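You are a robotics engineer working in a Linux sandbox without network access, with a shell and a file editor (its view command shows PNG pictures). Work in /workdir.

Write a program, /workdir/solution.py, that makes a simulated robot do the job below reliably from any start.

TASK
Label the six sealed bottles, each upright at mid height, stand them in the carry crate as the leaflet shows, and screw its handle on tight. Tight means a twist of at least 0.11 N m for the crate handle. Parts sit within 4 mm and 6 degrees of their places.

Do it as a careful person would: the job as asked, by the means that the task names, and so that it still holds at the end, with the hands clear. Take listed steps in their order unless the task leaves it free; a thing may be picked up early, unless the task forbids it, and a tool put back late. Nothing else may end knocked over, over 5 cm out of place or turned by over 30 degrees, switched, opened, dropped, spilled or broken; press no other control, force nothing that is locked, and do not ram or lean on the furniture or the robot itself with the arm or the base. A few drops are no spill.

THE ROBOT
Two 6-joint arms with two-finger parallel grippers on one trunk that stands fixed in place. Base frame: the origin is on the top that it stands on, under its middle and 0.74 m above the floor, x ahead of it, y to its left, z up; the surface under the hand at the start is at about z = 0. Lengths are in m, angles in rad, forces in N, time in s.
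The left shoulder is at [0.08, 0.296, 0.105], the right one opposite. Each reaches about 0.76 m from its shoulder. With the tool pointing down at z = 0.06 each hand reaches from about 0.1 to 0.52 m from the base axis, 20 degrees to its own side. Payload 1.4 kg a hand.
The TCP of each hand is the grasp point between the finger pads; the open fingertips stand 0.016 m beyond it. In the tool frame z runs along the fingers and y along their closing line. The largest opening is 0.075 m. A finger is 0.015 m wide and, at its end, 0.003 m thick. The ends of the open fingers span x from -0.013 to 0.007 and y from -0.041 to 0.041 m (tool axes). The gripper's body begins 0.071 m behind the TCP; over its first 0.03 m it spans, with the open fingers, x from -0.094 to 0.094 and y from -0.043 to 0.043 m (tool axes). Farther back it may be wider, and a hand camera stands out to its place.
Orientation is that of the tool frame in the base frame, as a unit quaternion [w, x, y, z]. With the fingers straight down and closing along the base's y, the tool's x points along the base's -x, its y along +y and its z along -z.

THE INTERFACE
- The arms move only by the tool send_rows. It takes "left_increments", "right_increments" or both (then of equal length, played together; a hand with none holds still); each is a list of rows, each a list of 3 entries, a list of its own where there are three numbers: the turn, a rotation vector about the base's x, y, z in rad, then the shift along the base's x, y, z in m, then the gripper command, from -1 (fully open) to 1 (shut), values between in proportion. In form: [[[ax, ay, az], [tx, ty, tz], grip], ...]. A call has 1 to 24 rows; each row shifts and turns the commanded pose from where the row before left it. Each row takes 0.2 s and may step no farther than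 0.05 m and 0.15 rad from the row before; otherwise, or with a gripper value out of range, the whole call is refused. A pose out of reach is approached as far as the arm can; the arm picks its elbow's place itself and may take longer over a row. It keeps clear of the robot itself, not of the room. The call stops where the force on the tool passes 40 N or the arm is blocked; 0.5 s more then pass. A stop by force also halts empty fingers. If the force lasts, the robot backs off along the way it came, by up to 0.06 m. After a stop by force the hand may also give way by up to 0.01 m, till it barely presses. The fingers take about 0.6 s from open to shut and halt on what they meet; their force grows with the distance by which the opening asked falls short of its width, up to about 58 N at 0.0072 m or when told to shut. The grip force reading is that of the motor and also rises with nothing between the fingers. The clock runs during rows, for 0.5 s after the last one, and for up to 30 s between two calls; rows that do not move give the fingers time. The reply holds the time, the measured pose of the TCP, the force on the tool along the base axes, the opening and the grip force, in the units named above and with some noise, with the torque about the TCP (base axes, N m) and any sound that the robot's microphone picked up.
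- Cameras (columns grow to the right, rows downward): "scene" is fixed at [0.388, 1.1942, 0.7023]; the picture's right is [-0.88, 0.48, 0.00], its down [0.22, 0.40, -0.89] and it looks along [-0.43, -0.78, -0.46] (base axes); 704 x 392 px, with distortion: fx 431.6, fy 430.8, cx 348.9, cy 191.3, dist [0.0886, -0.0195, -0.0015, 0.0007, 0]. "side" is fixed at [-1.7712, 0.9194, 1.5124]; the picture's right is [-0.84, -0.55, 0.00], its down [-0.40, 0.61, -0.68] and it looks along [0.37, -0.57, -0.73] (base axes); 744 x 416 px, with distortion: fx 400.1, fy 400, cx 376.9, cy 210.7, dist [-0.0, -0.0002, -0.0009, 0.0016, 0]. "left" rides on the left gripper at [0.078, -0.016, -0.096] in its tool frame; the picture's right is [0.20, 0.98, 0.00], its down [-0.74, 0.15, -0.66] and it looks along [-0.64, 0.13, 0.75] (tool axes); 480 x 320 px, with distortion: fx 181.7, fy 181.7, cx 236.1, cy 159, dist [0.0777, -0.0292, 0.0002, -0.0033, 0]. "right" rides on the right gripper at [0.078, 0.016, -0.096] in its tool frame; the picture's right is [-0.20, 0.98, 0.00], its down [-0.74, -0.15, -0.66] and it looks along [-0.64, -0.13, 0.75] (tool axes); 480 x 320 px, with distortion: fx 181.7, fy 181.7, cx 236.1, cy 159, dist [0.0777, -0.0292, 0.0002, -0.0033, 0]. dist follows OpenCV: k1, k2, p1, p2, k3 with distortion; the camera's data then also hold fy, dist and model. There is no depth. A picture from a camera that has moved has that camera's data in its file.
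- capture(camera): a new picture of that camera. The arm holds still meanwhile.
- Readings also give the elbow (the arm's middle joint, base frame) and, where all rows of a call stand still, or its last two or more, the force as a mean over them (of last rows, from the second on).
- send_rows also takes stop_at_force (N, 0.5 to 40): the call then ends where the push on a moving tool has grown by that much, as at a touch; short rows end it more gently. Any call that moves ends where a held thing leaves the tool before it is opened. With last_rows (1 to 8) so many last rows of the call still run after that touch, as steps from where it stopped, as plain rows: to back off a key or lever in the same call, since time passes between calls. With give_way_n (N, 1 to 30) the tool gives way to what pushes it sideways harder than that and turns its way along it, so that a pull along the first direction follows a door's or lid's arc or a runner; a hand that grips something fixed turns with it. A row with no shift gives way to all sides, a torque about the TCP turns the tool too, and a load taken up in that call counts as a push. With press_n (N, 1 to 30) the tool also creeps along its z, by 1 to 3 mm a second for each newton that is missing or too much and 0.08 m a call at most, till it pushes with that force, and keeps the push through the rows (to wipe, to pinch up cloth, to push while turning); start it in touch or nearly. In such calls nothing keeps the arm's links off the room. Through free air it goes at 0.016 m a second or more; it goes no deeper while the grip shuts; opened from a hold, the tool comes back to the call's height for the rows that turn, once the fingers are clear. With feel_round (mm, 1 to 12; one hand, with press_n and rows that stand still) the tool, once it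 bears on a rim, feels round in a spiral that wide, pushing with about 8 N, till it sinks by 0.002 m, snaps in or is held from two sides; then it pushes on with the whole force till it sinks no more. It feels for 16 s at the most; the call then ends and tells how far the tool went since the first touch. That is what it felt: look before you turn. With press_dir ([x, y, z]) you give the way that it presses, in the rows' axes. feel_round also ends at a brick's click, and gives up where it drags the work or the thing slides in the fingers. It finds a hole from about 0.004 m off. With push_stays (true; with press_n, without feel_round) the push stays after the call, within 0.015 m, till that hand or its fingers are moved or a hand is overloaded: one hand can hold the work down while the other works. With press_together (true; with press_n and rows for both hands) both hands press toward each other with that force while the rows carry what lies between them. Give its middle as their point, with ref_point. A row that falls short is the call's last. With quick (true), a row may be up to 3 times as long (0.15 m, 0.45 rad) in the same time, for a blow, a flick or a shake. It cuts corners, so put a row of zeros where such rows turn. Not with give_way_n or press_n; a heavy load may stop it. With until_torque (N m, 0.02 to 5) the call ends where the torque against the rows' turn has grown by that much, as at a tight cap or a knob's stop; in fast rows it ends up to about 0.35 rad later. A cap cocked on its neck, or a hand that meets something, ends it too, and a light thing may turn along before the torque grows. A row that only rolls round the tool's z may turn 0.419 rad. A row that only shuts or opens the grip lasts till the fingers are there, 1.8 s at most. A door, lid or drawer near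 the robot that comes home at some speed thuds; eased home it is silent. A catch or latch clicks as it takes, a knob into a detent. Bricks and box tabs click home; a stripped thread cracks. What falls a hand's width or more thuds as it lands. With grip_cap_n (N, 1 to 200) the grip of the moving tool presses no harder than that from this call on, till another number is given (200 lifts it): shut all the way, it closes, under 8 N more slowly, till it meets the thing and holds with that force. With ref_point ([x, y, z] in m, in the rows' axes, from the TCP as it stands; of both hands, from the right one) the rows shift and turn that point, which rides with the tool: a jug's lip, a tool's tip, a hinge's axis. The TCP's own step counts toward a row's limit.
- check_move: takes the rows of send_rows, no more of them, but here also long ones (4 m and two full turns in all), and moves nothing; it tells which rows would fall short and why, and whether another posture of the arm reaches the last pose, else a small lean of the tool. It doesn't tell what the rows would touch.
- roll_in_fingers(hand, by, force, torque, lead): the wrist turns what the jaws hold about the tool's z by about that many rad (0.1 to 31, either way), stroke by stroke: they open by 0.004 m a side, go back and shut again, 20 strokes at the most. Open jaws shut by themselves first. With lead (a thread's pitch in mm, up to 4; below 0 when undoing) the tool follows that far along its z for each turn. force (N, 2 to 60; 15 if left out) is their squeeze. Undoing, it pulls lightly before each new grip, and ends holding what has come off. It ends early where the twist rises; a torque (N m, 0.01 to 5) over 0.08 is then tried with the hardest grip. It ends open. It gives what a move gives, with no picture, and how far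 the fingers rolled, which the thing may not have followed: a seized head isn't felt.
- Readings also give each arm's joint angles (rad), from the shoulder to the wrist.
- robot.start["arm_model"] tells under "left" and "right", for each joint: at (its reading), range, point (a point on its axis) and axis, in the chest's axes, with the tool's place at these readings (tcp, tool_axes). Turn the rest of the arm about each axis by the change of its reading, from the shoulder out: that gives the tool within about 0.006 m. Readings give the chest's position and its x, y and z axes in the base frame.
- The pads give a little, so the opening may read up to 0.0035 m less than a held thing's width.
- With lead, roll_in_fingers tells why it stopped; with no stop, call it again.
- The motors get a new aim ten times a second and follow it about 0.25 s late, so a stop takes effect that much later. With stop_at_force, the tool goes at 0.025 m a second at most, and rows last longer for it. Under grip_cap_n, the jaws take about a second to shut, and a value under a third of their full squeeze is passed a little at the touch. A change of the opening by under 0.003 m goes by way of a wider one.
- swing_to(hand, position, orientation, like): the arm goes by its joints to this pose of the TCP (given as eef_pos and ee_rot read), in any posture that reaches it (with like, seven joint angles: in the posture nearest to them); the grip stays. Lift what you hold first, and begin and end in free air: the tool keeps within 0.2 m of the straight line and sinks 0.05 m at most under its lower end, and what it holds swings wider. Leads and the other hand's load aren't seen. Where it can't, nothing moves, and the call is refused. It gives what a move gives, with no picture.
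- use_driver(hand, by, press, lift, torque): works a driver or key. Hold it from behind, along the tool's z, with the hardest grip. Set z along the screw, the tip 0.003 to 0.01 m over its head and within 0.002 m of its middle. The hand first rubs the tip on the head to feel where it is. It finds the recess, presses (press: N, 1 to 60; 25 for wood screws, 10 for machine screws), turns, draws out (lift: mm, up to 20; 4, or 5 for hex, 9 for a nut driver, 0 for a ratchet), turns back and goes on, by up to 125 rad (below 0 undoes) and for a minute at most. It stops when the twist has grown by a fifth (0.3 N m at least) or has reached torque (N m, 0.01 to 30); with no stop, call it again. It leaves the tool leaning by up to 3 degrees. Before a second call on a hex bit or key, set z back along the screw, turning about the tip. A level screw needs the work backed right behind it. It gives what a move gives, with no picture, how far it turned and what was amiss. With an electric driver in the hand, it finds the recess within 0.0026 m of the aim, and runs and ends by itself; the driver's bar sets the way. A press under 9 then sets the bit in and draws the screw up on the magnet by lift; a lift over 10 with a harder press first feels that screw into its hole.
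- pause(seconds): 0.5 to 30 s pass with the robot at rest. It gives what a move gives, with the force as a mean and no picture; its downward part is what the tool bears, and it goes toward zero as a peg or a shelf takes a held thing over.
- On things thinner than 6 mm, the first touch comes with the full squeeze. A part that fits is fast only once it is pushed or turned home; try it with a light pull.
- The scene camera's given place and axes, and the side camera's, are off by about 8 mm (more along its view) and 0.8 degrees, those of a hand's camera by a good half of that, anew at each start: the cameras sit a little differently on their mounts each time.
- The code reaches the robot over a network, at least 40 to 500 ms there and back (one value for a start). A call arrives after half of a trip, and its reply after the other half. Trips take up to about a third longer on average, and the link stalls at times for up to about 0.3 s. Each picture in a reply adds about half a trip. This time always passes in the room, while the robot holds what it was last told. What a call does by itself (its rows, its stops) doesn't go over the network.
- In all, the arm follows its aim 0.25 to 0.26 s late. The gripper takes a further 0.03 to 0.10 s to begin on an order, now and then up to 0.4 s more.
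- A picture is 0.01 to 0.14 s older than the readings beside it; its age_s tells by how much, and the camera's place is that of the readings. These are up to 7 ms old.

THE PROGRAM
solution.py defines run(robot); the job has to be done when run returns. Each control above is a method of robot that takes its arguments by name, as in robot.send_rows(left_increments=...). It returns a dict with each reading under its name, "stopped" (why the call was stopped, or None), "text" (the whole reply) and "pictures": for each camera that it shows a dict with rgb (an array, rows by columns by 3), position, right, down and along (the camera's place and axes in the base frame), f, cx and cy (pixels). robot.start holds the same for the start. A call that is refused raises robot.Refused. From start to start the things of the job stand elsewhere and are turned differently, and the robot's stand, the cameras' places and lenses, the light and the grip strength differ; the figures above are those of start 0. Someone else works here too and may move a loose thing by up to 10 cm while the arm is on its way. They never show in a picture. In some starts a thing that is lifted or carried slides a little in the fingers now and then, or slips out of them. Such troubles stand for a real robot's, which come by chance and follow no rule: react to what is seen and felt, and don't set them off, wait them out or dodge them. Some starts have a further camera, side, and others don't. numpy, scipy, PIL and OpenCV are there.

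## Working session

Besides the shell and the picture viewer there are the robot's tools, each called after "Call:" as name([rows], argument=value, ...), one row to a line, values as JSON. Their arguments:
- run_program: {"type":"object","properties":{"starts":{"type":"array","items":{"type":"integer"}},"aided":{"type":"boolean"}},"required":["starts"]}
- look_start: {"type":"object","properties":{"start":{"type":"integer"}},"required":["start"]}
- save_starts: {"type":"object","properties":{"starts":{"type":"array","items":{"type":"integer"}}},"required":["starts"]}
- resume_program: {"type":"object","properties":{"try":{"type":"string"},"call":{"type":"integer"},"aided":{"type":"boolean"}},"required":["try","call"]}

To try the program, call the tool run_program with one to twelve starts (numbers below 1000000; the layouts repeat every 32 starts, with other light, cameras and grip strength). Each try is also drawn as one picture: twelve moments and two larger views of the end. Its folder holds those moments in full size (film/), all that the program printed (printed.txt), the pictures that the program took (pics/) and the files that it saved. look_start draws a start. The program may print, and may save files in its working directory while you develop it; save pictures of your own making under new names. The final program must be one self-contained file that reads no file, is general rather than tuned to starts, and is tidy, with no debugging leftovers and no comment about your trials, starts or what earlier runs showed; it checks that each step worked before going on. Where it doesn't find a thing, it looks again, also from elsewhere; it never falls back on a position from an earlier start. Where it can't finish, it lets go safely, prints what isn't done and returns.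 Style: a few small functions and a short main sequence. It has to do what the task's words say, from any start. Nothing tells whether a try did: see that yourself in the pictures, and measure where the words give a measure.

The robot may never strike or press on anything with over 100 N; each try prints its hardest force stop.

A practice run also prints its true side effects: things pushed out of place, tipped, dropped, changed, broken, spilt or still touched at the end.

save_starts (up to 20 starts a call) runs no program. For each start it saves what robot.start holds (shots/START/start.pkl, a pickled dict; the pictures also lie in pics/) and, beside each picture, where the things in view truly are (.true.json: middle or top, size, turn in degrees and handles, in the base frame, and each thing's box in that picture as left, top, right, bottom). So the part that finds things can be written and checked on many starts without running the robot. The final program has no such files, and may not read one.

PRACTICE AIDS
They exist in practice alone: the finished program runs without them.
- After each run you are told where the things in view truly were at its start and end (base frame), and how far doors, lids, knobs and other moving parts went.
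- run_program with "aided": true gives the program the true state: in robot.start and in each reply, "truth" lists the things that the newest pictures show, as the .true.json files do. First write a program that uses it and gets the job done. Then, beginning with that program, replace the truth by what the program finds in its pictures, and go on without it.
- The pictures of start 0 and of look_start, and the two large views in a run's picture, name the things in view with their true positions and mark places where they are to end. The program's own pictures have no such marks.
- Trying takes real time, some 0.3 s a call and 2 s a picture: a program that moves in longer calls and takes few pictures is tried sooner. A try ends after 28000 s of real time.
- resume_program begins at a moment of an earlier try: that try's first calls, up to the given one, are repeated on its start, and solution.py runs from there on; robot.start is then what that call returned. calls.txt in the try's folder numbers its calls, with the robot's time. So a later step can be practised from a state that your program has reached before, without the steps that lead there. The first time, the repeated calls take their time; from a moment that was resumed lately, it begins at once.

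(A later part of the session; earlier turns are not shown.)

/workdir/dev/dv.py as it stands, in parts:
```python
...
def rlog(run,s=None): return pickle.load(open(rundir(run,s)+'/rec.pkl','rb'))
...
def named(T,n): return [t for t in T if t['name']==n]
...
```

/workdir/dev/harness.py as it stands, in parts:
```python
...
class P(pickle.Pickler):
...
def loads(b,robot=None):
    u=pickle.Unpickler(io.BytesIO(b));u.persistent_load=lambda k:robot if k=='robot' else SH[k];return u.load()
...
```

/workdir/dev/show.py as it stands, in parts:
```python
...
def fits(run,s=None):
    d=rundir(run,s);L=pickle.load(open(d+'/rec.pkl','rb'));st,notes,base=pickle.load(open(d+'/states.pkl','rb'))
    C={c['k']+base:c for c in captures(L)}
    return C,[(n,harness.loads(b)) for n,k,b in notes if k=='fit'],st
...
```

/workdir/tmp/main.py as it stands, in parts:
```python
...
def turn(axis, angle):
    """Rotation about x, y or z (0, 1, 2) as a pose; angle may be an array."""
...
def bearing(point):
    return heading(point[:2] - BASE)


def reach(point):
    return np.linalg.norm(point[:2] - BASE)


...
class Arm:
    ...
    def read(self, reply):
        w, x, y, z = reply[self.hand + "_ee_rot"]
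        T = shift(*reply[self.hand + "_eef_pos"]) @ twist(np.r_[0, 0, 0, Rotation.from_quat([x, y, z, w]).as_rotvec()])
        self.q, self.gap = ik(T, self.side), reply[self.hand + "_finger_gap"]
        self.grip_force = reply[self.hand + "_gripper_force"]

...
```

Call:
run_program(starts=[500000,500009,500023,500005,500006,500017], aided=true)

```text
start 500000: the program ran to its end; ended at 361 s after 173 calls; force stops 0; side effects: six handle is still touched; picture: runs/041_start500000/film.png
truly, at the start (base frame, m): carry crate middle [0.377, 0.058, 0.031], turned -92.0 degrees; sealed bottle middle [0.188, 0.19, 0.079], turned -57.0 degrees; sticky label middle [0.18, -0.088, 0.042], turned -173.0 degrees; sealed bottle middle [0.275, 0.202, 0.079], turned 50.0 degrees; sticky label middle [0.186, -0.143, 0.042], turned -173.0 degrees; sealed bottle middle [0.456, 0.264, 0.079], turned 102.0 degrees; sticky label middle [0.193, -0.198, 0.042], turned -173.0 degrees; sealed bottle middle [0.009, 0.148, 0.079], turned 95.0 degrees; sticky label middle [0.245, -0.081, 0.042], turned -173.0 degrees; sealed bottle middle [0.284, 0.363, 0.079], turned 7.0 degrees; sticky label middle [0.252, -0.135, 0.042], turned -173.0 degrees; sealed bottle middle [0.46, 0.366, 0.079], turned 98.0 degrees; sticky label middle [0.258, -0.19, 0.042], turned -173.0 degrees; crate handle middle [0.394, -0.15, 0.088], turned -59.0 degrees; funnel lid middle [0.386, -0.363, 0.013], turned -90.0 degrees; funnel lid middle [0.298, -0.363, 0.013], turned -90.0 degrees
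truly, at the end (base frame, m): carry crate middle [0.377, 0.058, 0.031], turned -92.0 degrees; sealed bottle middle [0.188, 0.19, 0.079], turned -57.0 degrees; sticky label middle [0.18, -0.088, 0.042], turned -173.0 degrees; sealed bottle middle [0.275, 0.202, 0.079], turned 50.0 degrees; sticky label middle [0.186, -0.143, 0.042], turned -173.0 degrees; sealed bottle middle [0.456, 0.264, 0.079], turned 102.0 degrees; sticky label middle [0.193, -0.198, 0.042], turned -173.0 degrees; sealed bottle middle [0.009, 0.148, 0.079], turned 95.0 degrees; sticky label middle [0.245, -0.081, 0.042], turned -173.0 degrees; sealed bottle middle [0.284, 0.363, 0.079], turned 7.0 degrees; sticky label middle [0.252, -0.135, 0.042], turned -173.0 degrees; sealed bottle middle [0.46, 0.366, 0.079], turned 98.0 degrees; sticky label middle [0.258, -0.19, 0.042], turned -173.0 degrees; crate handle middle [0.374, 0.059, 0.152], turned -38.0 degrees; leaflet middle [0.567, -0.031, 0.133], turned -93.0 degrees; bottle cradle middle [0.203, 0.045, 0.018], turned -90.0 degrees
Enough('calls') call 171 run:2090>attempt:2064>work:2074>handle_step:2017>mount_handle:1958><genexpr>:1958>feel_for_stud:1948>peck:1922>settle:991>b_play:70

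start 500009: the program ran to its end; ended at 408 s after 173 calls; force stops 0; side effects: six handle is still touched; picture: runs/041_start500009/film.png
truly, at the start (base frame, m): carry crate middle [0.425, 0.171, 0.031], turned -86.0 degrees; sealed bottle middle [0.173, 0.32, 0.079], turned -65.0 degrees; sticky label middle [0.294, 0.026, 0.042], turned 172.0 degrees; sealed bottle middle [0.309, 0.338, 0.079], turned 174.0 degrees; sticky label middle [0.287, -0.029, 0.042], turned 172.0 degrees; sealed bottle middle [0.434, 0.342, 0.079], turned -106.0 degrees; sticky label middle [0.279, -0.083, 0.042], turned 172.0 degrees; sealed bottle middle [0.255, 0.528, 0.079], turned -175.0 degrees; sticky label middle [0.36, 0.016, 0.042], turned 172.0 degrees; sealed bottle middle [0.358, 0.51, 0.079], turned 177.0 degrees; sticky label middle [0.352, -0.038, 0.042], turned 172.0 degrees; sealed bottle middle [0.494, 0.505, 0.079], turned -62.0 degrees; sticky label middle [0.344, -0.093, 0.042], turned 172.0 degrees; crate handle middle [0.459, 0.0, 0.088], turned -103.0 degrees; filling funnel middle [0.436, -0.303, 0.041], turned -90.0 degrees; filling funnel middle [0.348, -0.303, 0.041], turned -90.0 degrees
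truly, at the end (base frame, m): carry crate middle [0.425, 0.171, 0.031], turned -86.0 degrees; sealed bottle middle [0.173, 0.32, 0.079], turned -65.0 degrees; sticky label middle [0.294, 0.026, 0.042], turned 172.0 degrees; sealed bottle middle [0.309, 0.338, 0.079], turned 174.0 degrees; sticky label middle [0.287, -0.029, 0.042], turned 172.0 degrees; sealed bottle middle [0.434, 0.342, 0.079], turned -106.0 degrees; sticky label middle [0.279, -0.083, 0.042], turned 172.0 degrees; sealed bottle middle [0.255, 0.528, 0.079], turned -175.0 degrees; sticky label middle [0.36, 0.016, 0.042], turned 172.0 degrees; sealed bottle middle [0.358, 0.51, 0.079], turned 177.0 degrees; sticky label middle [0.352, -0.038, 0.042], turned 172.0 degrees; sealed bottle middle [0.494, 0.505, 0.079], turned -62.0 degrees; sticky label middle [0.344, -0.093, 0.042], turned 172.0 degrees; crate handle middle [0.426, 0.164, 0.149], turned -113.0 degrees; leaflet middle [0.625, 0.18, 0.133], turned -90.0 degrees; handle stand middle [0.458, 0.001, 0.02], turned -103.0 degrees
Enough('calls') call 171 run:2090>attempt:2064>work:2074>handle_step:2017>mount_handle:1958><genexpr>:1958>feel_for_stud:1948>peck:1923>sink:1913>b_play:70

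start 500023: the program ran to its end; ended at 143 s after 78 calls; force stops 0; side effects: six handle is still touched; picture: runs/041_start500023/film.png
truly, at the start (base frame, m): carry crate middle [0.345, -0.018, 0.031], turned 179.0 degrees; sealed bottle middle [0.089, 0.111, 0.079], turned 18.0 degrees; sticky label middle [0.232, -0.139, 0.042], turned -175.0 degrees; sealed bottle middle [0.183, 0.194, 0.079], turned 40.0 degrees; sticky label middle [0.237, -0.194, 0.042], turned -175.0 degrees; sealed bottle middle [0.368, 0.169, 0.079], turned 37.0 degrees; sticky label middle [0.242, -0.249, 0.042], turned -175.0 degrees; sealed bottle middle [0.27, 0.2, 0.079], turned -9.0 degrees; sticky label middle [0.298, -0.133, 0.042], turned -175.0 degrees; sealed bottle middle [0.281, 0.354, 0.079], turned 133.0 degrees; sticky label middle [0.303, -0.188, 0.042], turned -175.0 degrees; sealed bottle middle [0.409, 0.251, 0.079], turned 179.0 degrees; sticky label middle [0.308, -0.243, 0.042], turned -175.0 degrees; crate handle middle [0.398, -0.169, 0.088], turned -98.0 degrees; funnel lid middle [0.386, -0.363, 0.013], turned -90.0 degrees; funnel lid middle [0.298, -0.363, 0.013], turned -90.0 degrees
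truly, at the end (base frame, m): carry crate middle [0.345, -0.018, 0.031], turned 179.0 degrees; sealed bottle middle [0.089, 0.111, 0.079], turned 18.0 degrees; sticky label middle [0.232, -0.139, 0.042], turned -175.0 degrees; sealed bottle middle [0.183, 0.194, 0.079], turned 40.0 degrees; sticky label middle [0.237, -0.194, 0.042], turned -175.0 degrees; sealed bottle middle [0.368, 0.169, 0.079], turned 37.0 degrees; sticky label middle [0.242, -0.249, 0.042], turned -175.0 degrees; sealed bottle middle [0.27, 0.2, 0.079], turned -9.0 degrees; sticky label middle [0.298, -0.133, 0.042], turned -175.0 degrees; sealed bottle middle [0.281, 0.354, 0.079], turned 133.0 degrees; sticky label middle [0.303, -0.188, 0.042], turned -175.0 degrees; sealed bottle middle [0.409, 0.251, 0.079], turned 179.0 degrees; sticky label middle [0.308, -0.243, 0.042], turned -175.0 degrees; crate handle middle [0.277, 0.279, 0.118], turned -5.0 degrees; filling funnel middle [0.21, -0.453, 0.041], turned -90.0 degrees; filling funnel middle [0.298, -0.453, 0.041], turned -90.0 degrees
76 setback: the stud is out of reach
Enough('setbacks') call 76 run:2092>attempt:2064>b_letgo:74

start 500005: the program ran to its end; ended at 310 s after 152 calls; force stops 0; side effects: none; picture: runs/041_start500005/film.png
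truly, at the start (base frame, m): carry crate middle [0.392, 0.184, 0.031], turned -97.0 degrees; sealed bottle middle [0.171, 0.399, 0.079], turned -31.0 degrees; sticky label middle [0.239, 0.034, 0.042], turned 175.0 degrees; sealed bottle middle [0.315, 0.332, 0.079], turned 63.0 degrees; sticky label middle [0.234, -0.021, 0.042], turned 175.0 degrees; sealed bottle middle [0.438, 0.339, 0.079], turned -102.0 degrees; sticky label middle [0.228, -0.075, 0.042], turned 175.0 degrees; sealed bottle middle [0.297, 0.565, 0.079], turned -133.0 degrees; sticky label middle [0.305, 0.028, 0.042], turned 175.0 degrees; sealed bottle middle [0.276, 0.415, 0.079], turned 144.0 degrees; sticky label middle [0.299, -0.027, 0.042], turned 175.0 degrees; sealed bottle middle [0.434, 0.436, 0.079], turned 147.0 degrees; sticky label middle [0.294, -0.082, 0.042], turned 175.0 degrees; crate handle middle [0.426, -0.033, 0.088], turned -64.0 degrees; filling funnel middle [0.436, -0.303, 0.041], turned -90.0 degrees; filling funnel middle [0.348, -0.303, 0.041], turned -90.0 degrees
truly, at the end (base frame, m): carry crate middle [0.393, 0.184, 0.031], turned -97.0 degrees; sealed bottle middle [0.171, 0.399, 0.079], turned -31.0 degrees; sticky label middle [0.239, 0.034, 0.042], turned 175.0 degrees; sealed bottle middle [0.315, 0.332, 0.079], turned 63.0 degrees; sticky label middle [0.234, -0.021, 0.042], turned 175.0 degrees; sealed bottle middle [0.438, 0.339, 0.079], turned -102.0 degrees; sticky label middle [0.228, -0.075, 0.042], turned 175.0 degrees; sealed bottle middle [0.297, 0.565, 0.079], turned -133.0 degrees; sticky label middle [0.305, 0.028, 0.042], turned 175.0 degrees; sealed bottle middle [0.276, 0.415, 0.079], turned 144.0 degrees; sticky label middle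 [0.299, -0.027, 0.042], turned 175.0 degrees; sealed bottle middle [0.434, 0.436, 0.079], turned 147.0 degrees; sticky label middle [0.294, -0.082, 0.042], turned 175.0 degrees; crate handle middle [0.393, 0.184, 0.13], turned -20.0 degrees; bottle cradle middle [0.253, 0.195, 0.018], turned -90.0 degrees; leaflet middle [0.631, 0.185, 0.133], turned -89.0 degrees
ZeroDivisionError('division by zero') call 150 run:2090>attempt:2064>work:2074>handle_step:2019><lambda>:123

start 500006: the program ran to its end; ended at 85 s after 53 calls; force stops 0; side effects: six handle is still touched; picture: runs/041_start500006/film.png
truly, at the start (base frame, m): carry crate middle [0.397, 0.155, 0.031], turned 111.0 degrees; sealed bottle middle [0.203, 0.345, 0.079], turned 56.0 degrees; sticky label middle [0.288, -0.006, 0.042], turned 171.0 degrees; sealed bottle middle [0.327, 0.356, 0.079], turned -3.0 degrees; sticky label middle [0.28, -0.06, 0.042], turned 171.0 degrees; sealed bottle middle [0.413, 0.369, 0.079], turned -88.0 degrees; sticky label middle [0.272, -0.115, 0.042], turned 171.0 degrees; sealed bottle middle [0.156, 0.539, 0.079], turned 141.0 degrees; sticky label middle [0.354, -0.016, 0.042], turned 171.0 degrees; sealed bottle middle [0.42, 0.446, 0.079], turned 122.0 degrees; sticky label middle [0.345, -0.07, 0.042], turned 171.0 degrees; sealed bottle middle [0.532, 0.51, 0.079], turned 40.0 degrees; sticky label middle [0.337, -0.125, 0.042], turned 171.0 degrees; crate handle middle [0.441, 0.007, 0.088], turned -90.0 degrees; filling funnel middle [0.436, -0.303, 0.041], turned -90.0 degrees; filling funnel middle [0.348, -0.303, 0.041], turned -90.0 degrees
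truly, at the end (base frame, m): carry crate middle [0.397, 0.155, 0.031], turned 111.0 degrees; sealed bottle middle [0.203, 0.345, 0.079], turned 56.0 degrees; sticky label middle [0.288, -0.006, 0.042], turned 171.0 degrees; sealed bottle middle [0.327, 0.356, 0.079], turned -3.0 degrees; sticky label middle [0.28, -0.06, 0.042], turned 171.0 degrees; sealed bottle middle [0.413, 0.369, 0.079], turned -88.0 degrees; sticky label middle [0.272, -0.115, 0.042], turned 171.0 degrees; sealed bottle middle [0.156, 0.539, 0.079], turned 141.0 degrees; sticky label middle [0.354, -0.016, 0.042], turned 171.0 degrees; sealed bottle middle [0.42, 0.446, 0.079], turned 122.0 degrees; sticky label middle [0.345, -0.07, 0.042], turned 171.0 degrees; sealed bottle middle [0.532, 0.51, 0.079], turned 40.0 degrees; sticky label middle [0.337, -0.125, 0.042], turned 171.0 degrees; crate handle middle [0.414, 0.022, 0.092], turned -75.0 degrees; handle stand middle [0.437, 0.017, 0.027], turned -74.0 degrees; label rack middle [0.313, -0.065, 0.023], turned -99.0 degrees
51 setback: the grip missed
Enough('setbacks') call 51 run:2092>attempt:2064>b_letgo:74

start 500017: the simulator could not run this start; take another
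```

```bash
cd /workdir; for s in 500000 500009 500023 500005 500006; do echo == $s; grep -v "views 19" runs/041_start$s/log.txt | cut -c1-170 | awk 'NR<=34'; done
```

```text
== 500000
/workdir/runs/041_start500000
[3 t5] survey
   offsets [ 0.   0.1  0.5  1.1  1.1 -0.9] mount [-2.3  3.4 -0.5]
[42 t40] take_handle
   46 fit handle views 2 move [ 8.8 -3.9  1.8] rot [-0.3  0.2  0.7] hits 0.38 err [  9.1 -11.2] z 88.0 tilt 0 yaw 121.5/-59.0
   47 settle [-0.  -0.1 -0.1] [-0.   0.1  0.1] pitch 44
   50 gap 15.2 > 15.2
[50 t70] regrip
   52 sink 0.028 0.0150
   58 load [ 6.3  1.3 -1.4] [-0.4 -0.6  0. ] err [  3.7 -21.3] z 106.0 tilt 13 yaw 99.7/-80.0
   60 sink 0.028 0.0134
   66 load [ 16.2  -0.  -13.1] [ 0.   5.8 -0. ] err [ 1.3 -8.8] z 104.0 tilt 6 yaw 99.3/-80.0
[66 t96] mount_handle
   68 load [ 1.7 -0.3 -2.6] [ 0.2  0.2 -0. ] err [ 4.5 -2.6] z 156.0 tilt 1 yaw 141.8/-38.0
   68 fit crate views 1 move [1.6 0.6 0.9] rot [-0.2  0.1  0.1] hits 0.53 err [ 0.9 -4.3] z 31.0 tilt 0 yaw 87.7/-92.0
   72 settle [-0.4 -1.2  0.8] [-0.  -0.2 -0.1] pitch 30
   73 sink 0.033 0.0232
   76 settle [-0.6  0.9  1.4] [ 0.1 -0.2 -0.3] pitch 30
   77 sink 0.017 0.0087
   80 settle [-0.8 -0.4  1.7] [-0.2  0.1  0. ] pitch 30
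   81 sink 0.017 0.0088
   84 settle [ 0.  -0.1 -0.3] [0.1 0.1 0.1] pitch 30
   85 sink 0.017 0.0088
   88 settle [ 0.1 -0.4 -0.9] [ 0.1  0.1 -0. ] pitch 30
   89 sink 0.017 0.0087
   92 settle [-0.2 -0.2  0.6] [ 0.   0.1 -0.1] pitch 30
   93 sink 0.017 0.0089
   96 settle [ 0.9 -1.5 -0.7] [-0.2 -0.1  0. ] pitch 30
   97 sink 0.017 0.0089
   99 settle [0.3 0.2 0.1] [0.2 0.1 0.1] pitch 30
   100 sink 0.017 0.0090
   103 settle [-0.1 -0.7  0.2] [ 0.   0.1 -0.2] pitch 30
   104 sink 0.017 0.0089
   107 settle [ 0.4 -0.3  0.9] [-0.1  0.   0.2] pitch 30
== 500009
/workdir/runs/041_start500009
[3 t6] survey
   offsets [ 0.  -0.1  0.4  3.6  0.8  3.8] mount [-1.8  0.6 20.9]
[42 t55] take_handle
   46 fit handle views 2 move [7.3 6.8 0.8] rot [-0.1 -0.  -0.4] hits 0.44 err [13.2  0.2] z 88.0 tilt 0 yaw 79.7/-103.0
   48 settle [ 1.1  0.3 -0.2] [-0.1 -0.2  0.2] pitch 37
   51 gap 56.7 > 56.7
[51 t88] regrip
   53 sink 0.028 0.0112
   59 load [ 36.4   0.1 -27. ] [ 0.1 15.1 -0. ] err [ 2.  -4.5] z 105.0 tilt 14 yaw 9.9/-173.0
   61 sink 0.028 0.0078
   67 load [ 16.6  -0.2 -13.9] [ 0.3  5.1 -0. ] err [ 3.  -6.3] z 103.0 tilt 5 yaw 10.0/-173.0
[67 t116] mount_handle
   69 load [ 1.  -0.5 -1.1] [ 0.2 -0.4 -0. ] err [ 3.1 -0.8] z 156.0 tilt 1 yaw 69.1/-113.0
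   69 fit crate views 1 move [0.2 3.1 0.9] rot [-0.1  0.1  0.2] hits 0.45 err [ 4.7 -1.4] z 31.0 tilt 0 yaw 94.0/-86.0
   72 settle [ 0.5  0.3 -0.4] [0.  0.3 0.2] pitch 29
   73 sink 0.033 0.0207
   75 settle [-0.3 -0.5 -0.1] [-0.  -0.  -0.2] pitch 29
   76 sink 0.017 0.0088
   78 settle [ 0.8 -0.2 -0.2] [-0.   0.1  0.2] pitch 29
   79 sink 0.017 0.0204
   80 sink 0.013 0.0063
   82 settle [ 0.3 -0.  -0.7] [-0.  -0.1 -0.2] pitch 29
   83 sink 0.017 0.0195
   84 sink 0.013 0.0063
   86 settle [ 0.5  0.4 -0.3] [0.1 0.2 0.1] pitch 29
   87 sink 0.017 0.0187
   88 sink 0.013 0.0067
   90 settle [-0.1 -0.2  0.2] [-0.3  0.  -0.1] pitch 29
   91 sink 0.017 0.0186
   92 sink 0.013 0.0152
   94 settle [-0.3 -0.4 -0.4] [ 0.3 -0.   0.1] pitch 29
   95 sink 0.017 0.0188
   96 sink 0.013 0.0070
== 500023
/workdir/runs/041_start500023
[3 t6] survey
   offsets [ 0.  -0.   0.2  2.2 -1.1 -2.2] mount [ 2.6 -0.5  5.1]
[42 t51] take_handle
   46 fit handle views 2 move [-4.5  2.   6.9] rot [0.  0.1 1.2] hits 0.31 err [ 0.1 -8.2] z 88.0 tilt 0 yaw 88.6/-98.0
   49 settle [ 0.  -0.4  0.6] [ 0.1 -0.2  0.1] pitch 60
   52 gap 15.3 > 15.2
[52 t93] regrip
   54 sink 0.028 0.0120
   60 load [-58.5  -0.3  32.8] [  0.1 -23.7  -0. ] err [64.1 -5.3] z 106.0 tilt 16 yaw 174.8/-5.0
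   62 sink 0.028 0.0264
   68 load [-57.9   0.5  26.6] [ -0.1 -23.9   0. ] err [74.7 -5.1] z 118.0 tilt 32 yaw 175.1/-5.0
   70 sink 0.028 0.0248
   76 load [-57.2   0.5  22.6] [ -0.1 -23.8   0. ] err [73.7 -5.5] z 118.0 tilt 33 yaw 175.1/-5.0
[76 t141] mount_handle
   76 PRINT setback: the stud is out of reach
== 500005
/workdir/runs/041_start500005
[3 t6] survey
   offsets [ 0.   0.1 -0.3 -1.1 -0.8  1.2] mount [-8.7  7.7  6.6]
[42 t46] take_handle
   46 fit handle views 2 move [0.8 2.4 1.6] rot [-0.3  0.3  0.7] hits 0.40 err [-1.6 -2.8] z 88.0 tilt 0 yaw 120.0/-64.0
   49 settle [-0.5 -1.4 -0.6] [ 0.  -0.1  0.1] pitch 37
   52 gap 15.2 > 15.1
[52 t84] regrip
   54 sink 0.028 0.0098
   60 load [-2.   0.5  3.6] [-0.1 -4.3  0. ] err [ 0.9 -8.3] z 104.0 tilt 8 yaw 108.8/-71.0
   62 sink 0.028 0.0099
   68 load [-3.5  0.4  1.3] [-0.2 -1.6 -0. ] err [-1.6 -6.2] z 102.0 tilt 2 yaw 108.6/-71.0
   70 sink 0.028 0.0114
   76 load [-11.4   0.2   8.4] [-0. -5.  0.] err [-1.6 -2.8] z 101.0 tilt 6 yaw 108.6/-71.0
[76 t122] mount_handle
   78 load [-34.8  -0.1  23.8] [  0.2 -14.8  -0. ] err [ 2.6 -0.6] z 164.0 tilt 19 yaw 160.1/-20.0
   78 fit crate views 1 move [-1.1  1.1  2.3] rot [-0.5  0.4  0.1] hits 0.60 err [-1.5 -2.8] z 31.0 tilt 0 yaw 82.8/-97.0
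   82 settle [-0.3  0.3  0.5] [0.  0.1 0.1] pitch 22
   83 sink 0.033 0.0281
   85 settle [-0.1  0.5  0. ] [-0.  -0.1  0.2] pitch 22
   86 sink 0.017 0.0091
   88 settle [-0.1 -0.7 -0.2] [-0.1  0.2 -0.4] pitch 22
   89 sink 0.017 0.0091
   91 settle [-0.4 -0.3  0.3] [-0.  -0.1  0.2] pitch 22
   92 sink 0.017 0.0091
   95 settle [ 0.1  0.4 -0.7] [0.2 0.  0.1] pitch 22
   96 sink 0.017 0.0089
   98 settle [-0.5  0.4  0.2] [-0.   0.1 -0. ] pitch 22
   99 sink 0.017 0.0093
   102 settle [ 1.  -0.6 -0.8] [-0.1  0.1  0.2] pitch 22
   103 sink 0.017 0.0090
   105 settle [-0.3  0.1  0.3] [ 0.1 -0.  -0.1] pitch 22
   106 sink 0.017 0.0091
   109 settle [-0.8  0.  -0.2] [-0.   0.1 -0.1] pitch 22
== 500006
/workdir/runs/041_start500006
[3 t6] survey
   offsets [ 0.   0.1 -1.3 -3.  -0.6  2.5] mount [-4.9 -0.6 12.5]
[42 t51] take_handle
   46 fit handle views 2 move [ 4.9  8.  -1.2] rot [-0.6 -0.1  0.6] hits 0.43 err [ 7.5 -1.3] z 88.0 tilt 0 yaw 89.7/-90.0
   49 settle [ 8.  -0.8 15.1] [-0.5 -3.1  0.5] pitch 44
   51 PRINT setback: the grip missed
```

```bash
cd /workdir; cat dev/ov.py; cat dev/rec.py; cat dev/show.py | head -60; cat dev/ins.py
```

```text
"""ov.py run s:call ... : fitted edges (red) over the picture; SC scale, CR crop"""
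from show import *
ims=[];sc=float(os.environ.get('SC',1.3));cr=eval(os.environ.get('CR','None'))
for a in sys.argv[2:]:
    s,call=a.split(':');call=int(call);C,F,st=fits(int(sys.argv[1]),s);f=[x for n,x in F if n==call]
    if f:
        shape,pose,move,parts,others,tool,cam=f[0];v=mkview(C[call],tool,cam);O=[harness.Thing(s,p) for s,p in others];parts=parts or [(shape,np.eye(4))]
        E=[carried(move@pose,model_edges(v,parts,move@pose,O))[::2]]
        if os.environ.get('LD'): E=[carried(others[-1][1],model_edges(v,[(others[-1][0],np.eye(4))],others[-1][1],[]))]
        im=overlay(v,E,sc,cr,cols=((255,0,0),))
    else: im=overlay(View(C[call]['pic'],.07),[],sc,cr)
    ims.append(txt(im,a))
sheet(ims,int(os.environ.get('N',2)),'/workdir/tmp/a.png')
"""dev wrapper: records every call so that a run can be replayed offline"""
import pickle,time
class Rec:
    def __init__(s,robot): s.robot=robot;s.start=robot.start;s.Refused=robot.Refused;s.log=[('start',{},dict(robot.start))];s.truth=robot.start.get('truth');s.last=robot.start
    def __getattr__(s,name):
        def call(**kw):
            r=getattr(s.robot,name)(**kw);s.log.append((name,kw,r))
            if r.get('truth') is not None and name=='capture': s.truth=r['truth']
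            if name!='capture': s.last=r
            return r
        return call
    def save(s): pickle.dump(s.log,open('rec.pkl','wb'))
"""show.py run start call... : overlay of fitted edges (magenta=prior, green=fit)"""
import harness,sys,build
build.load=lambda:harness.M
from dv import *
def fits(run,s=None):
    d=rundir(run,s);L=pickle.load(open(d+'/rec.pkl','rb'));st,notes,base=pickle.load(open(d+'/states.pkl','rb'))
    C={c['k']+base:c for c in captures(L)}
    return C,[(n,harness.loads(b)) for n,k,b in notes if k=='fit'],st
def mkview(c,tool,pose):
    v=View(c['pic'],c['gap']);v.place(tool,inv(tool)@pose);return v
if __name__=='__main__':
    run=int(sys.argv[1]);C,F,st=fits(run,None if sys.argv[2]=='-' else sys.argv[2]);ims=[]
    sc=float(os.environ.get('SC',1.6))
    for call in map(int,sys.argv[3:]):
        f=[x for n,x in F if n==call]
        if f:
            shape,pose,move,parts,others,tool,cam=f[0];v=mkview(C[call],tool,cam);O=[harness.Thing(s,p) for s,p in others];parts=parts or [(shape,np.eye(4))]
            im=overlay(v,[carried(P,model_edges(v,parts,P,O)) for P in (pose,move@pose)][0 if os.environ.get('PR') else 1:],sc,cols=((255,0,255),(0,255,0))[0 if os.environ.get('PR') else 1:])
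        else:
            im=C[call]['pic']['rgb'];im=cv2.resize(im,(int(480*sc),int(320*sc)))[::-1,::-1]
        ims.append(txt(im,call))
    sheet(ims,2 if len(ims)>1 else 1,'/workdir/tmp/a.png')
"""ins.py run start [call]: true place of the held bottle against its cell, per call of put_in_crate"""
from dv import *
import sys,re
def seg(run,s,name):
    d=rundir(run,s);m=[(int(a),b) for a,b in re.findall(r'^\[(\d+) t\d+\] (\w+)',open(d+'/log.txt').read(),re.M)]
    return [(a,m[i+1][0] if i+1<len(m) else 10**6) for i,(a,b) in enumerate(m) if b==name]
if __name__=='__main__':
  run=int(sys.argv[1])
  for s in sys.argv[2].split(','):
    L=rlog(run,s);crate=None
    for a,b in seg(run,s,'put_in_crate'):
        if len(sys.argv)>3 and a!=int(sys.argv[3]): continue
        out=[];end=None
        for k in range(a+1,min(b+1,len(L))):
            n,kw,r=L[k];T=r.get('truth') or []
            crate=(named(T,'carry crate') or [crate])[0]
            if n!='send_rows' or crate is None or r['left_finger_gap']>.036: continue
            p=np.array(r['left_eef_pos']);B=min(named(T,'sealed bottle'),key=lambda t:np.linalg.norm(t['centre']-p+[0,0,.07]))
            out.append((k,len(kw['left_increments']),np.array(B['centre']),B['tilt'],p,r['left_ft_force'],tpose(crate)))
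        if not out: continue
        cell=min(((out[-1][-1]@c)[:3,3] for c in CELLS),key=lambda c:np.linalg.norm(c-out[len(out)*2//3][2]))
        R=turn(2,-bearing(cell))[:3,:3]
        if len(sys.argv)>3:
            for k,nr,c,t,p,F,_ in out: print(k,nr,'mid',(1000*R@(c-cell-[0,0,.0785])).round(),'tilt',t,'tcp',(1000*R@(p-cell-[0,0,.149])).round(),'F',(R@F).round())
        else:
            hov=[o for o,nx in zip(out,out[1:]) if o[1]>=12 and nx[1]==9]
            print(s,a,'r %.2f'%reach(cell),'IN ' if out[-1][2][2]<.09 else 'out',' '.join('%d,%d,%d/t%d'%(*(1000*R@(o[2]-cell-[0,0,.0785])).round(),o[3]) for o in hov))
```

```bash
cd /workdir; cat > dev/hd.py <<'E'
"""hd.py run start a b: handle truth vs tool per call"""
from show import *
run,s,a,b=int(sys.argv[1]),sys.argv[2],int(sys.argv[3]),int(sys.argv[4])
L=rlog(run,s);C,F,st=fits(run,s);arm,table=harness.loads(st[min(st)])
for k in range(a,b+1):
    n,kw,r=L[k];T=r.get('truth') or []
    h=named(T,'crate handle')
    if n!='send_rows': print(k,n,h and (h[0]['centre'],h[0]['tilt']));continue
    arm.read(r);P=arm.pose;R=turn(2,-bearing(P[:3,3]))[:3,:3]
    c=np.array(h[0]['centre']) if h else np.full(3,np.nan)
    print(k,len(kw['left_increments']),kw.get('grip_cap_n',''),'r %.3f z %.1f pitch %.0f'%(reach(P[:3,3]),1000*P[2,3],np.arccos(-P[2,2])/DEG),'q3 %.2f'%arm.q[2],'mid-tcp',(1000*R@(c-P[:3,3])).round(),'cz',c[2],'tilt',h and h[0]['tilt'],'F',(R@r['left_ft_force']).round(),'gap %.1f'%(1000*arm.gap),arm.grip_force,r['stopped'])
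E
export PYTHONPATH=$PYTHONPATH:dev; python dev/hd.py 41 500023 44 62;python dev/hd.py 41 500005 49 80; python dev/hd.py 41 500006 44 51
```

```text
44 capture ([0.398, -0.169, 0.088], 0)
45 21  r 0.572 z 197.8 pitch 60 q3 1.00 mid-tcp [   6.   -8. -110.] cz 0.088 tilt 0 F [-7. -2. -3.] gap 44.9 0.1 None
46 capture ([0.398, -0.169, 0.088], 0)
47 14  r 0.584 z 163.7 pitch 60 q3 1.12 mid-tcp [ -5.   4. -76.] cz 0.088 tilt 0 F [0. 0. 1.] gap 44.9 0.0 None
48 12  r 0.586 z 164.6 pitch 60 q3 1.11 mid-tcp [ -8.   5. -77.] cz 0.088 tilt 0 F [-3. -0. -1.] gap 44.9 0.0 None
49 12  r 0.585 z 164.5 pitch 60 q3 1.11 mid-tcp [ -7.   5. -77.] cz 0.088 tilt 0 F [3. 1. 1.] gap 44.9 0.0 None
50 1 40 r 0.585 z 163.7 pitch 60 q3 1.11 mid-tcp [ -6.   8. -76.] cz 0.088 tilt 0 F [-4.  0.  1.] gap 15.3 37.2 None
51 3  r 0.585 z 163.9 pitch 60 q3 1.11 mid-tcp [ -6.   8. -76.] cz 0.088 tilt 0 F [-1.  0.  1.] gap 15.3 37.5 None
52 15  r 0.584 z 210.7 pitch 61 q3 0.92 mid-tcp [ -5.   6. -76.] cz 0.135 tilt 2 F [-6. -2. -4.] gap 15.2 37.1 None
53 22  r 0.261 z 169.6 pitch 59 q3 2.47 mid-tcp [-10.  -1. -69.] cz 0.101 tilt 1 F [ 1. -1.  2.] gap 15.2 37.9 None
54 11  r 0.266 z 147.0 pitch 63 q3 2.61 mid-tcp [ -5.  -2. -69.] cz 0.078 tilt 5 F [0. 0. 4.] gap 15.2 37.4 None
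55 1  r 0.266 z 147.1 pitch 63 q3 2.61 mid-tcp [ -5.  -1. -69.] cz 0.078 tilt 5 F [ 1. -0.  3.] gap 15.2 36.6 None
56 1 4 r 0.266 z 147.0 pitch 63 q3 2.61 mid-tcp [ -5.  -1. -69.] cz 0.078 tilt 5 F [ 1. -1.  3.] gap 15.8 6.4 None
57 17  r 0.276 z 143.9 pitch 30 q3 2.07 mid-tcp [-21.  -1. -66.] cz 0.078 tilt 11 F [-0.  0.  1.] gap 15.8 6.7 None
58 1 40 r 0.277 z 143.8 pitch 29 q3 2.06 mid-tcp [-22.  -1. -66.] cz 0.078 tilt 11 F [ 0. -0.  1.] gap 15.1 31.5 None
59 7  r 0.261 z 170.2 pitch 24 q3 1.91 mid-tcp [-28.  -1. -64.] cz 0.106 tilt 16 F [-2.  0. -2.] gap 15.1 31.2 None
60 capture ([0.292, 0.279, 0.106], 16)
61 3  r 0.261 z 189.8 pitch 7 q3 1.55 mid-tcp [-44.  -1. -54.] cz 0.136 tilt 34 F [-4. -1. -4.] gap 15.1 31.4 None
62 11  r 0.260 z 152.7 pitch 0 q3 1.63 mid-tcp [-50.  -1. -49.] cz 0.104 tilt 41 F [1. 0. 0.] gap 15.1 31.4 None
49 12  r 0.496 z 158.0 pitch 37 q3 1.14 mid-tcp [ -1.   4. -70.] cz 0.088 tilt 0 F [-3.  0. -1.] gap 45.0 0.1 None
50 1 40 r 0.496 z 158.2 pitch 37 q3 1.14 mid-tcp [ -1.   3. -70.] cz 0.088 tilt 0 F [-1. -0. -0.] gap 15.2 34.6 None
51 3  r 0.496 z 158.2 pitch 37 q3 1.14 mid-tcp [ -1.   3. -70.] cz 0.088 tilt 0 F [-2.  0.  0.] gap 15.2 34.9 None
52 15  r 0.494 z 213.0 pitch 39 q3 0.87 mid-tcp [  1.   2. -70.] cz 0.143 tilt 2 F [ 2. -0.  0.] gap 15.1 34.5 None
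53 17  r 0.259 z 175.5 pitch 37 q3 2.06 mid-tcp [ -2.   4. -71.] cz 0.104 tilt 2 F [1. 1. 3.] gap 15.1 35.1 None
54 11  r 0.264 z 149.2 pitch 40 q3 2.21 mid-tcp [ -1.   4. -71.] cz 0.078 tilt 2 F [-1. -1.  8.] gap 15.1 35.1 None
55 2  r 0.264 z 149.3 pitch 40 q3 2.21 mid-tcp [ -1.   4. -71.] cz 0.078 tilt 2 F [-1. -0.  4.] gap 15.1 34.6 None
56 1 4 r 0.264 z 149.1 pitch 40 q3 2.21 mid-tcp [ -1.   3. -71.] cz 0.078 tilt 2 F [-0. -1.  4.] gap 16.0 7.7 None
57 7  r 0.274 z 149.0 pitch 29 q3 2.01 mid-tcp [ -5.   3. -71.] cz 0.078 tilt 3 F [-2. -0.  1.] gap 16.1 5.6 None
58 1 40 r 0.274 z 149.0 pitch 29 q3 2.01 mid-tcp [ -5.   3. -71.] cz 0.078 tilt 3 F [-1.  1.  1.] gap 15.2 29.5 None
59 7  r 0.258 z 174.0 pitch 25 q3 1.87 mid-tcp [-10.   3. -70.] cz 0.104 tilt 8 F [-1. -0. -2.] gap 15.2 29.5 None
60 capture ([0.146, 0.067, 0.104], 8)
61 2  r 0.259 z 175.1 pitch 36 q3 2.06 mid-tcp [  3.   3. -72.] cz 0.103 tilt 5 F [ 2. -1.  3.] gap 15.2 30.1 None
62 11  r 0.266 z 149.1 pitch 40 q3 2.22 mid-tcp [  7.   3. -71.] cz 0.078 tilt 8 F [-1. -0.  7.] gap 15.2 29.3 None
63 2  r 0.266 z 149.2 pitch 40 q3 2.22 mid-tcp [  7.   3. -71.] cz 0.078 tilt 8 F [ 0. -1.  4.] gap 15.2 29.3 None
64 1 4 r 0.266 z 149.2 pitch 40 q3 2.22 mid-tcp [  7.   3. -71.] cz 0.078 tilt 8 F [-0.  0.  5.] gap 15.6 7.4 None
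65 7  r 0.274 z 150.1 pitch 30 q3 2.02 mid-tcp [  3.   4. -72.] cz 0.078 tilt 4 F [-1.  1.  1.] gap 15.7 5.0 None
66 1 40 r 0.274 z 150.1 pitch 29 q3 2.01 mid-tcp [  3.   3. -72.] cz 0.078 tilt 4 F [-1. -1.  1.] gap 15.5 29.3 None
67 7  r 0.258 z 174.1 pitch 25 q3 1.87 mid-tcp [ -3.   4. -72.] cz 0.102 tilt 2 F [-2.  0. -2.] gap 15.4 29.9 None
68 capture ([0.149, 0.061, 0.102], 2)
69 2  r 0.258 z 176.4 pitch 37 q3 2.06 mid-tcp [ 11.   3. -71.] cz 0.105 tilt 11 F [2. 1. 2.] gap 15.4 29.3 None
70 11  r 0.266 z 147.6 pitch 40 q3 2.22 mid-tcp [ 14.   3. -71.] cz 0.077 tilt 14 F [1. 0. 4.] gap 15.4 29.9 None
71 1  r 0.266 z 147.7 pitch 40 q3 2.22 mid-tcp [ 14.   3. -71.] cz 0.077 tilt 14 F [-0. -0.  4.] gap 15.4 29.7 None
72 1 4 r 0.266 z 147.7 pitch 40 q3 2.22 mid-tcp [ 14.   3. -71.] cz 0.077 tilt 14 F [-0. -0.  2.] gap 15.9 7.7 None
73 7  r 0.273 z 149.1 pitch 29 q3 2.02 mid-tcp [ 11.   3. -71.] cz 0.078 tilt 11 F [-0.  1.  2.] gap 16.0 5.2 None
74 1 40 r 0.273 z 149.0 pitch 29 q3 2.02 mid-tcp [ 11.   3. -71.] cz 0.078 tilt 11 F [-2.  0.  2.] gap 15.1 29.6 None
75 7  r 0.257 z 173.8 pitch 25 q3 1.88 mid-tcp [  6.   3. -73.] cz 0.101 tilt 6 F [-2. -1. -2.] gap 15.1 29.9 None
76 capture ([0.151, 0.053, 0.101], 6)
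77 16  r 0.218 z 231.5 pitch 37 q3 1.86 mid-tcp [ 20.   0. -67.] cz 0.164 tilt 19 F [ 2. -2.  2.] gap 15.1 29.6 None
78 capture ([0.284, 0.222, 0.164], 19)
79 6  r 0.306 z 328.7 pitch 38 q3 1.07 mid-tcp [ 21.  -2. -65.] cz 0.264 tilt 21 F [-3.  0. -6.] gap 15.1 29.2 None
80 17  r 0.346 z 229.0 pitch 22 q3 1.20 mid-tcp [  3.   1. -69.] cz 0.16 tilt 5 F [2. 1. 2.] gap 15.1 29.2 None
44 capture ([0.441, 0.007, 0.088], 0)
45 2  r 0.476 z 199.8 pitch 44 q3 1.01 mid-tcp [   4.   18. -112.] cz 0.088 tilt 0 F [-2.  1. -0.] gap 75.1 0.0 None
46 capture ([0.441, 0.007, 0.088], 0)
47 15  r 0.494 z 174.0 pitch 48 q3 1.21 mid-tcp [-16.  -1. -85.] cz 0.089 tilt 6 F [-1.  0.  3.] gap 75.1 0.1 None
48 13  r 0.491 z 173.2 pitch 47 q3 1.22 mid-tcp [-14.  -1. -84.] cz 0.089 tilt 7 F [-2.  1.  5.] gap 75.1 0.1 None
49 13  r 0.494 z 170.9 pitch 47 q3 1.21 mid-tcp [-16.  -1. -82.] cz 0.089 tilt 7 F [-1.  1.  8.] gap 75.1 0.0 None
50 1 40 r 0.483 z 134.8 pitch 40 q3 1.23 mid-tcp [-32.  -3. -43.] cz 0.092 tilt 20 F [0. 1. 2.] gap 0.3 0.3 None
51 3  r 0.483 z 134.5 pitch 40 q3 1.23 mid-tcp [-32.  -3. -43.] cz 0.092 tilt 20 F [0. 0. 1.] gap 0.3 0.1 None
```

```bash
cd /workdir; export PYTHONPATH=$PYTHONPATH:dev; N=3 SC=1 python dev/ov.py 41 500006:44 500006:46 500009:46 500000:46 500023:60 500005:60 500005:76 500005:78 500000:68
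```

```text
(no output)
```

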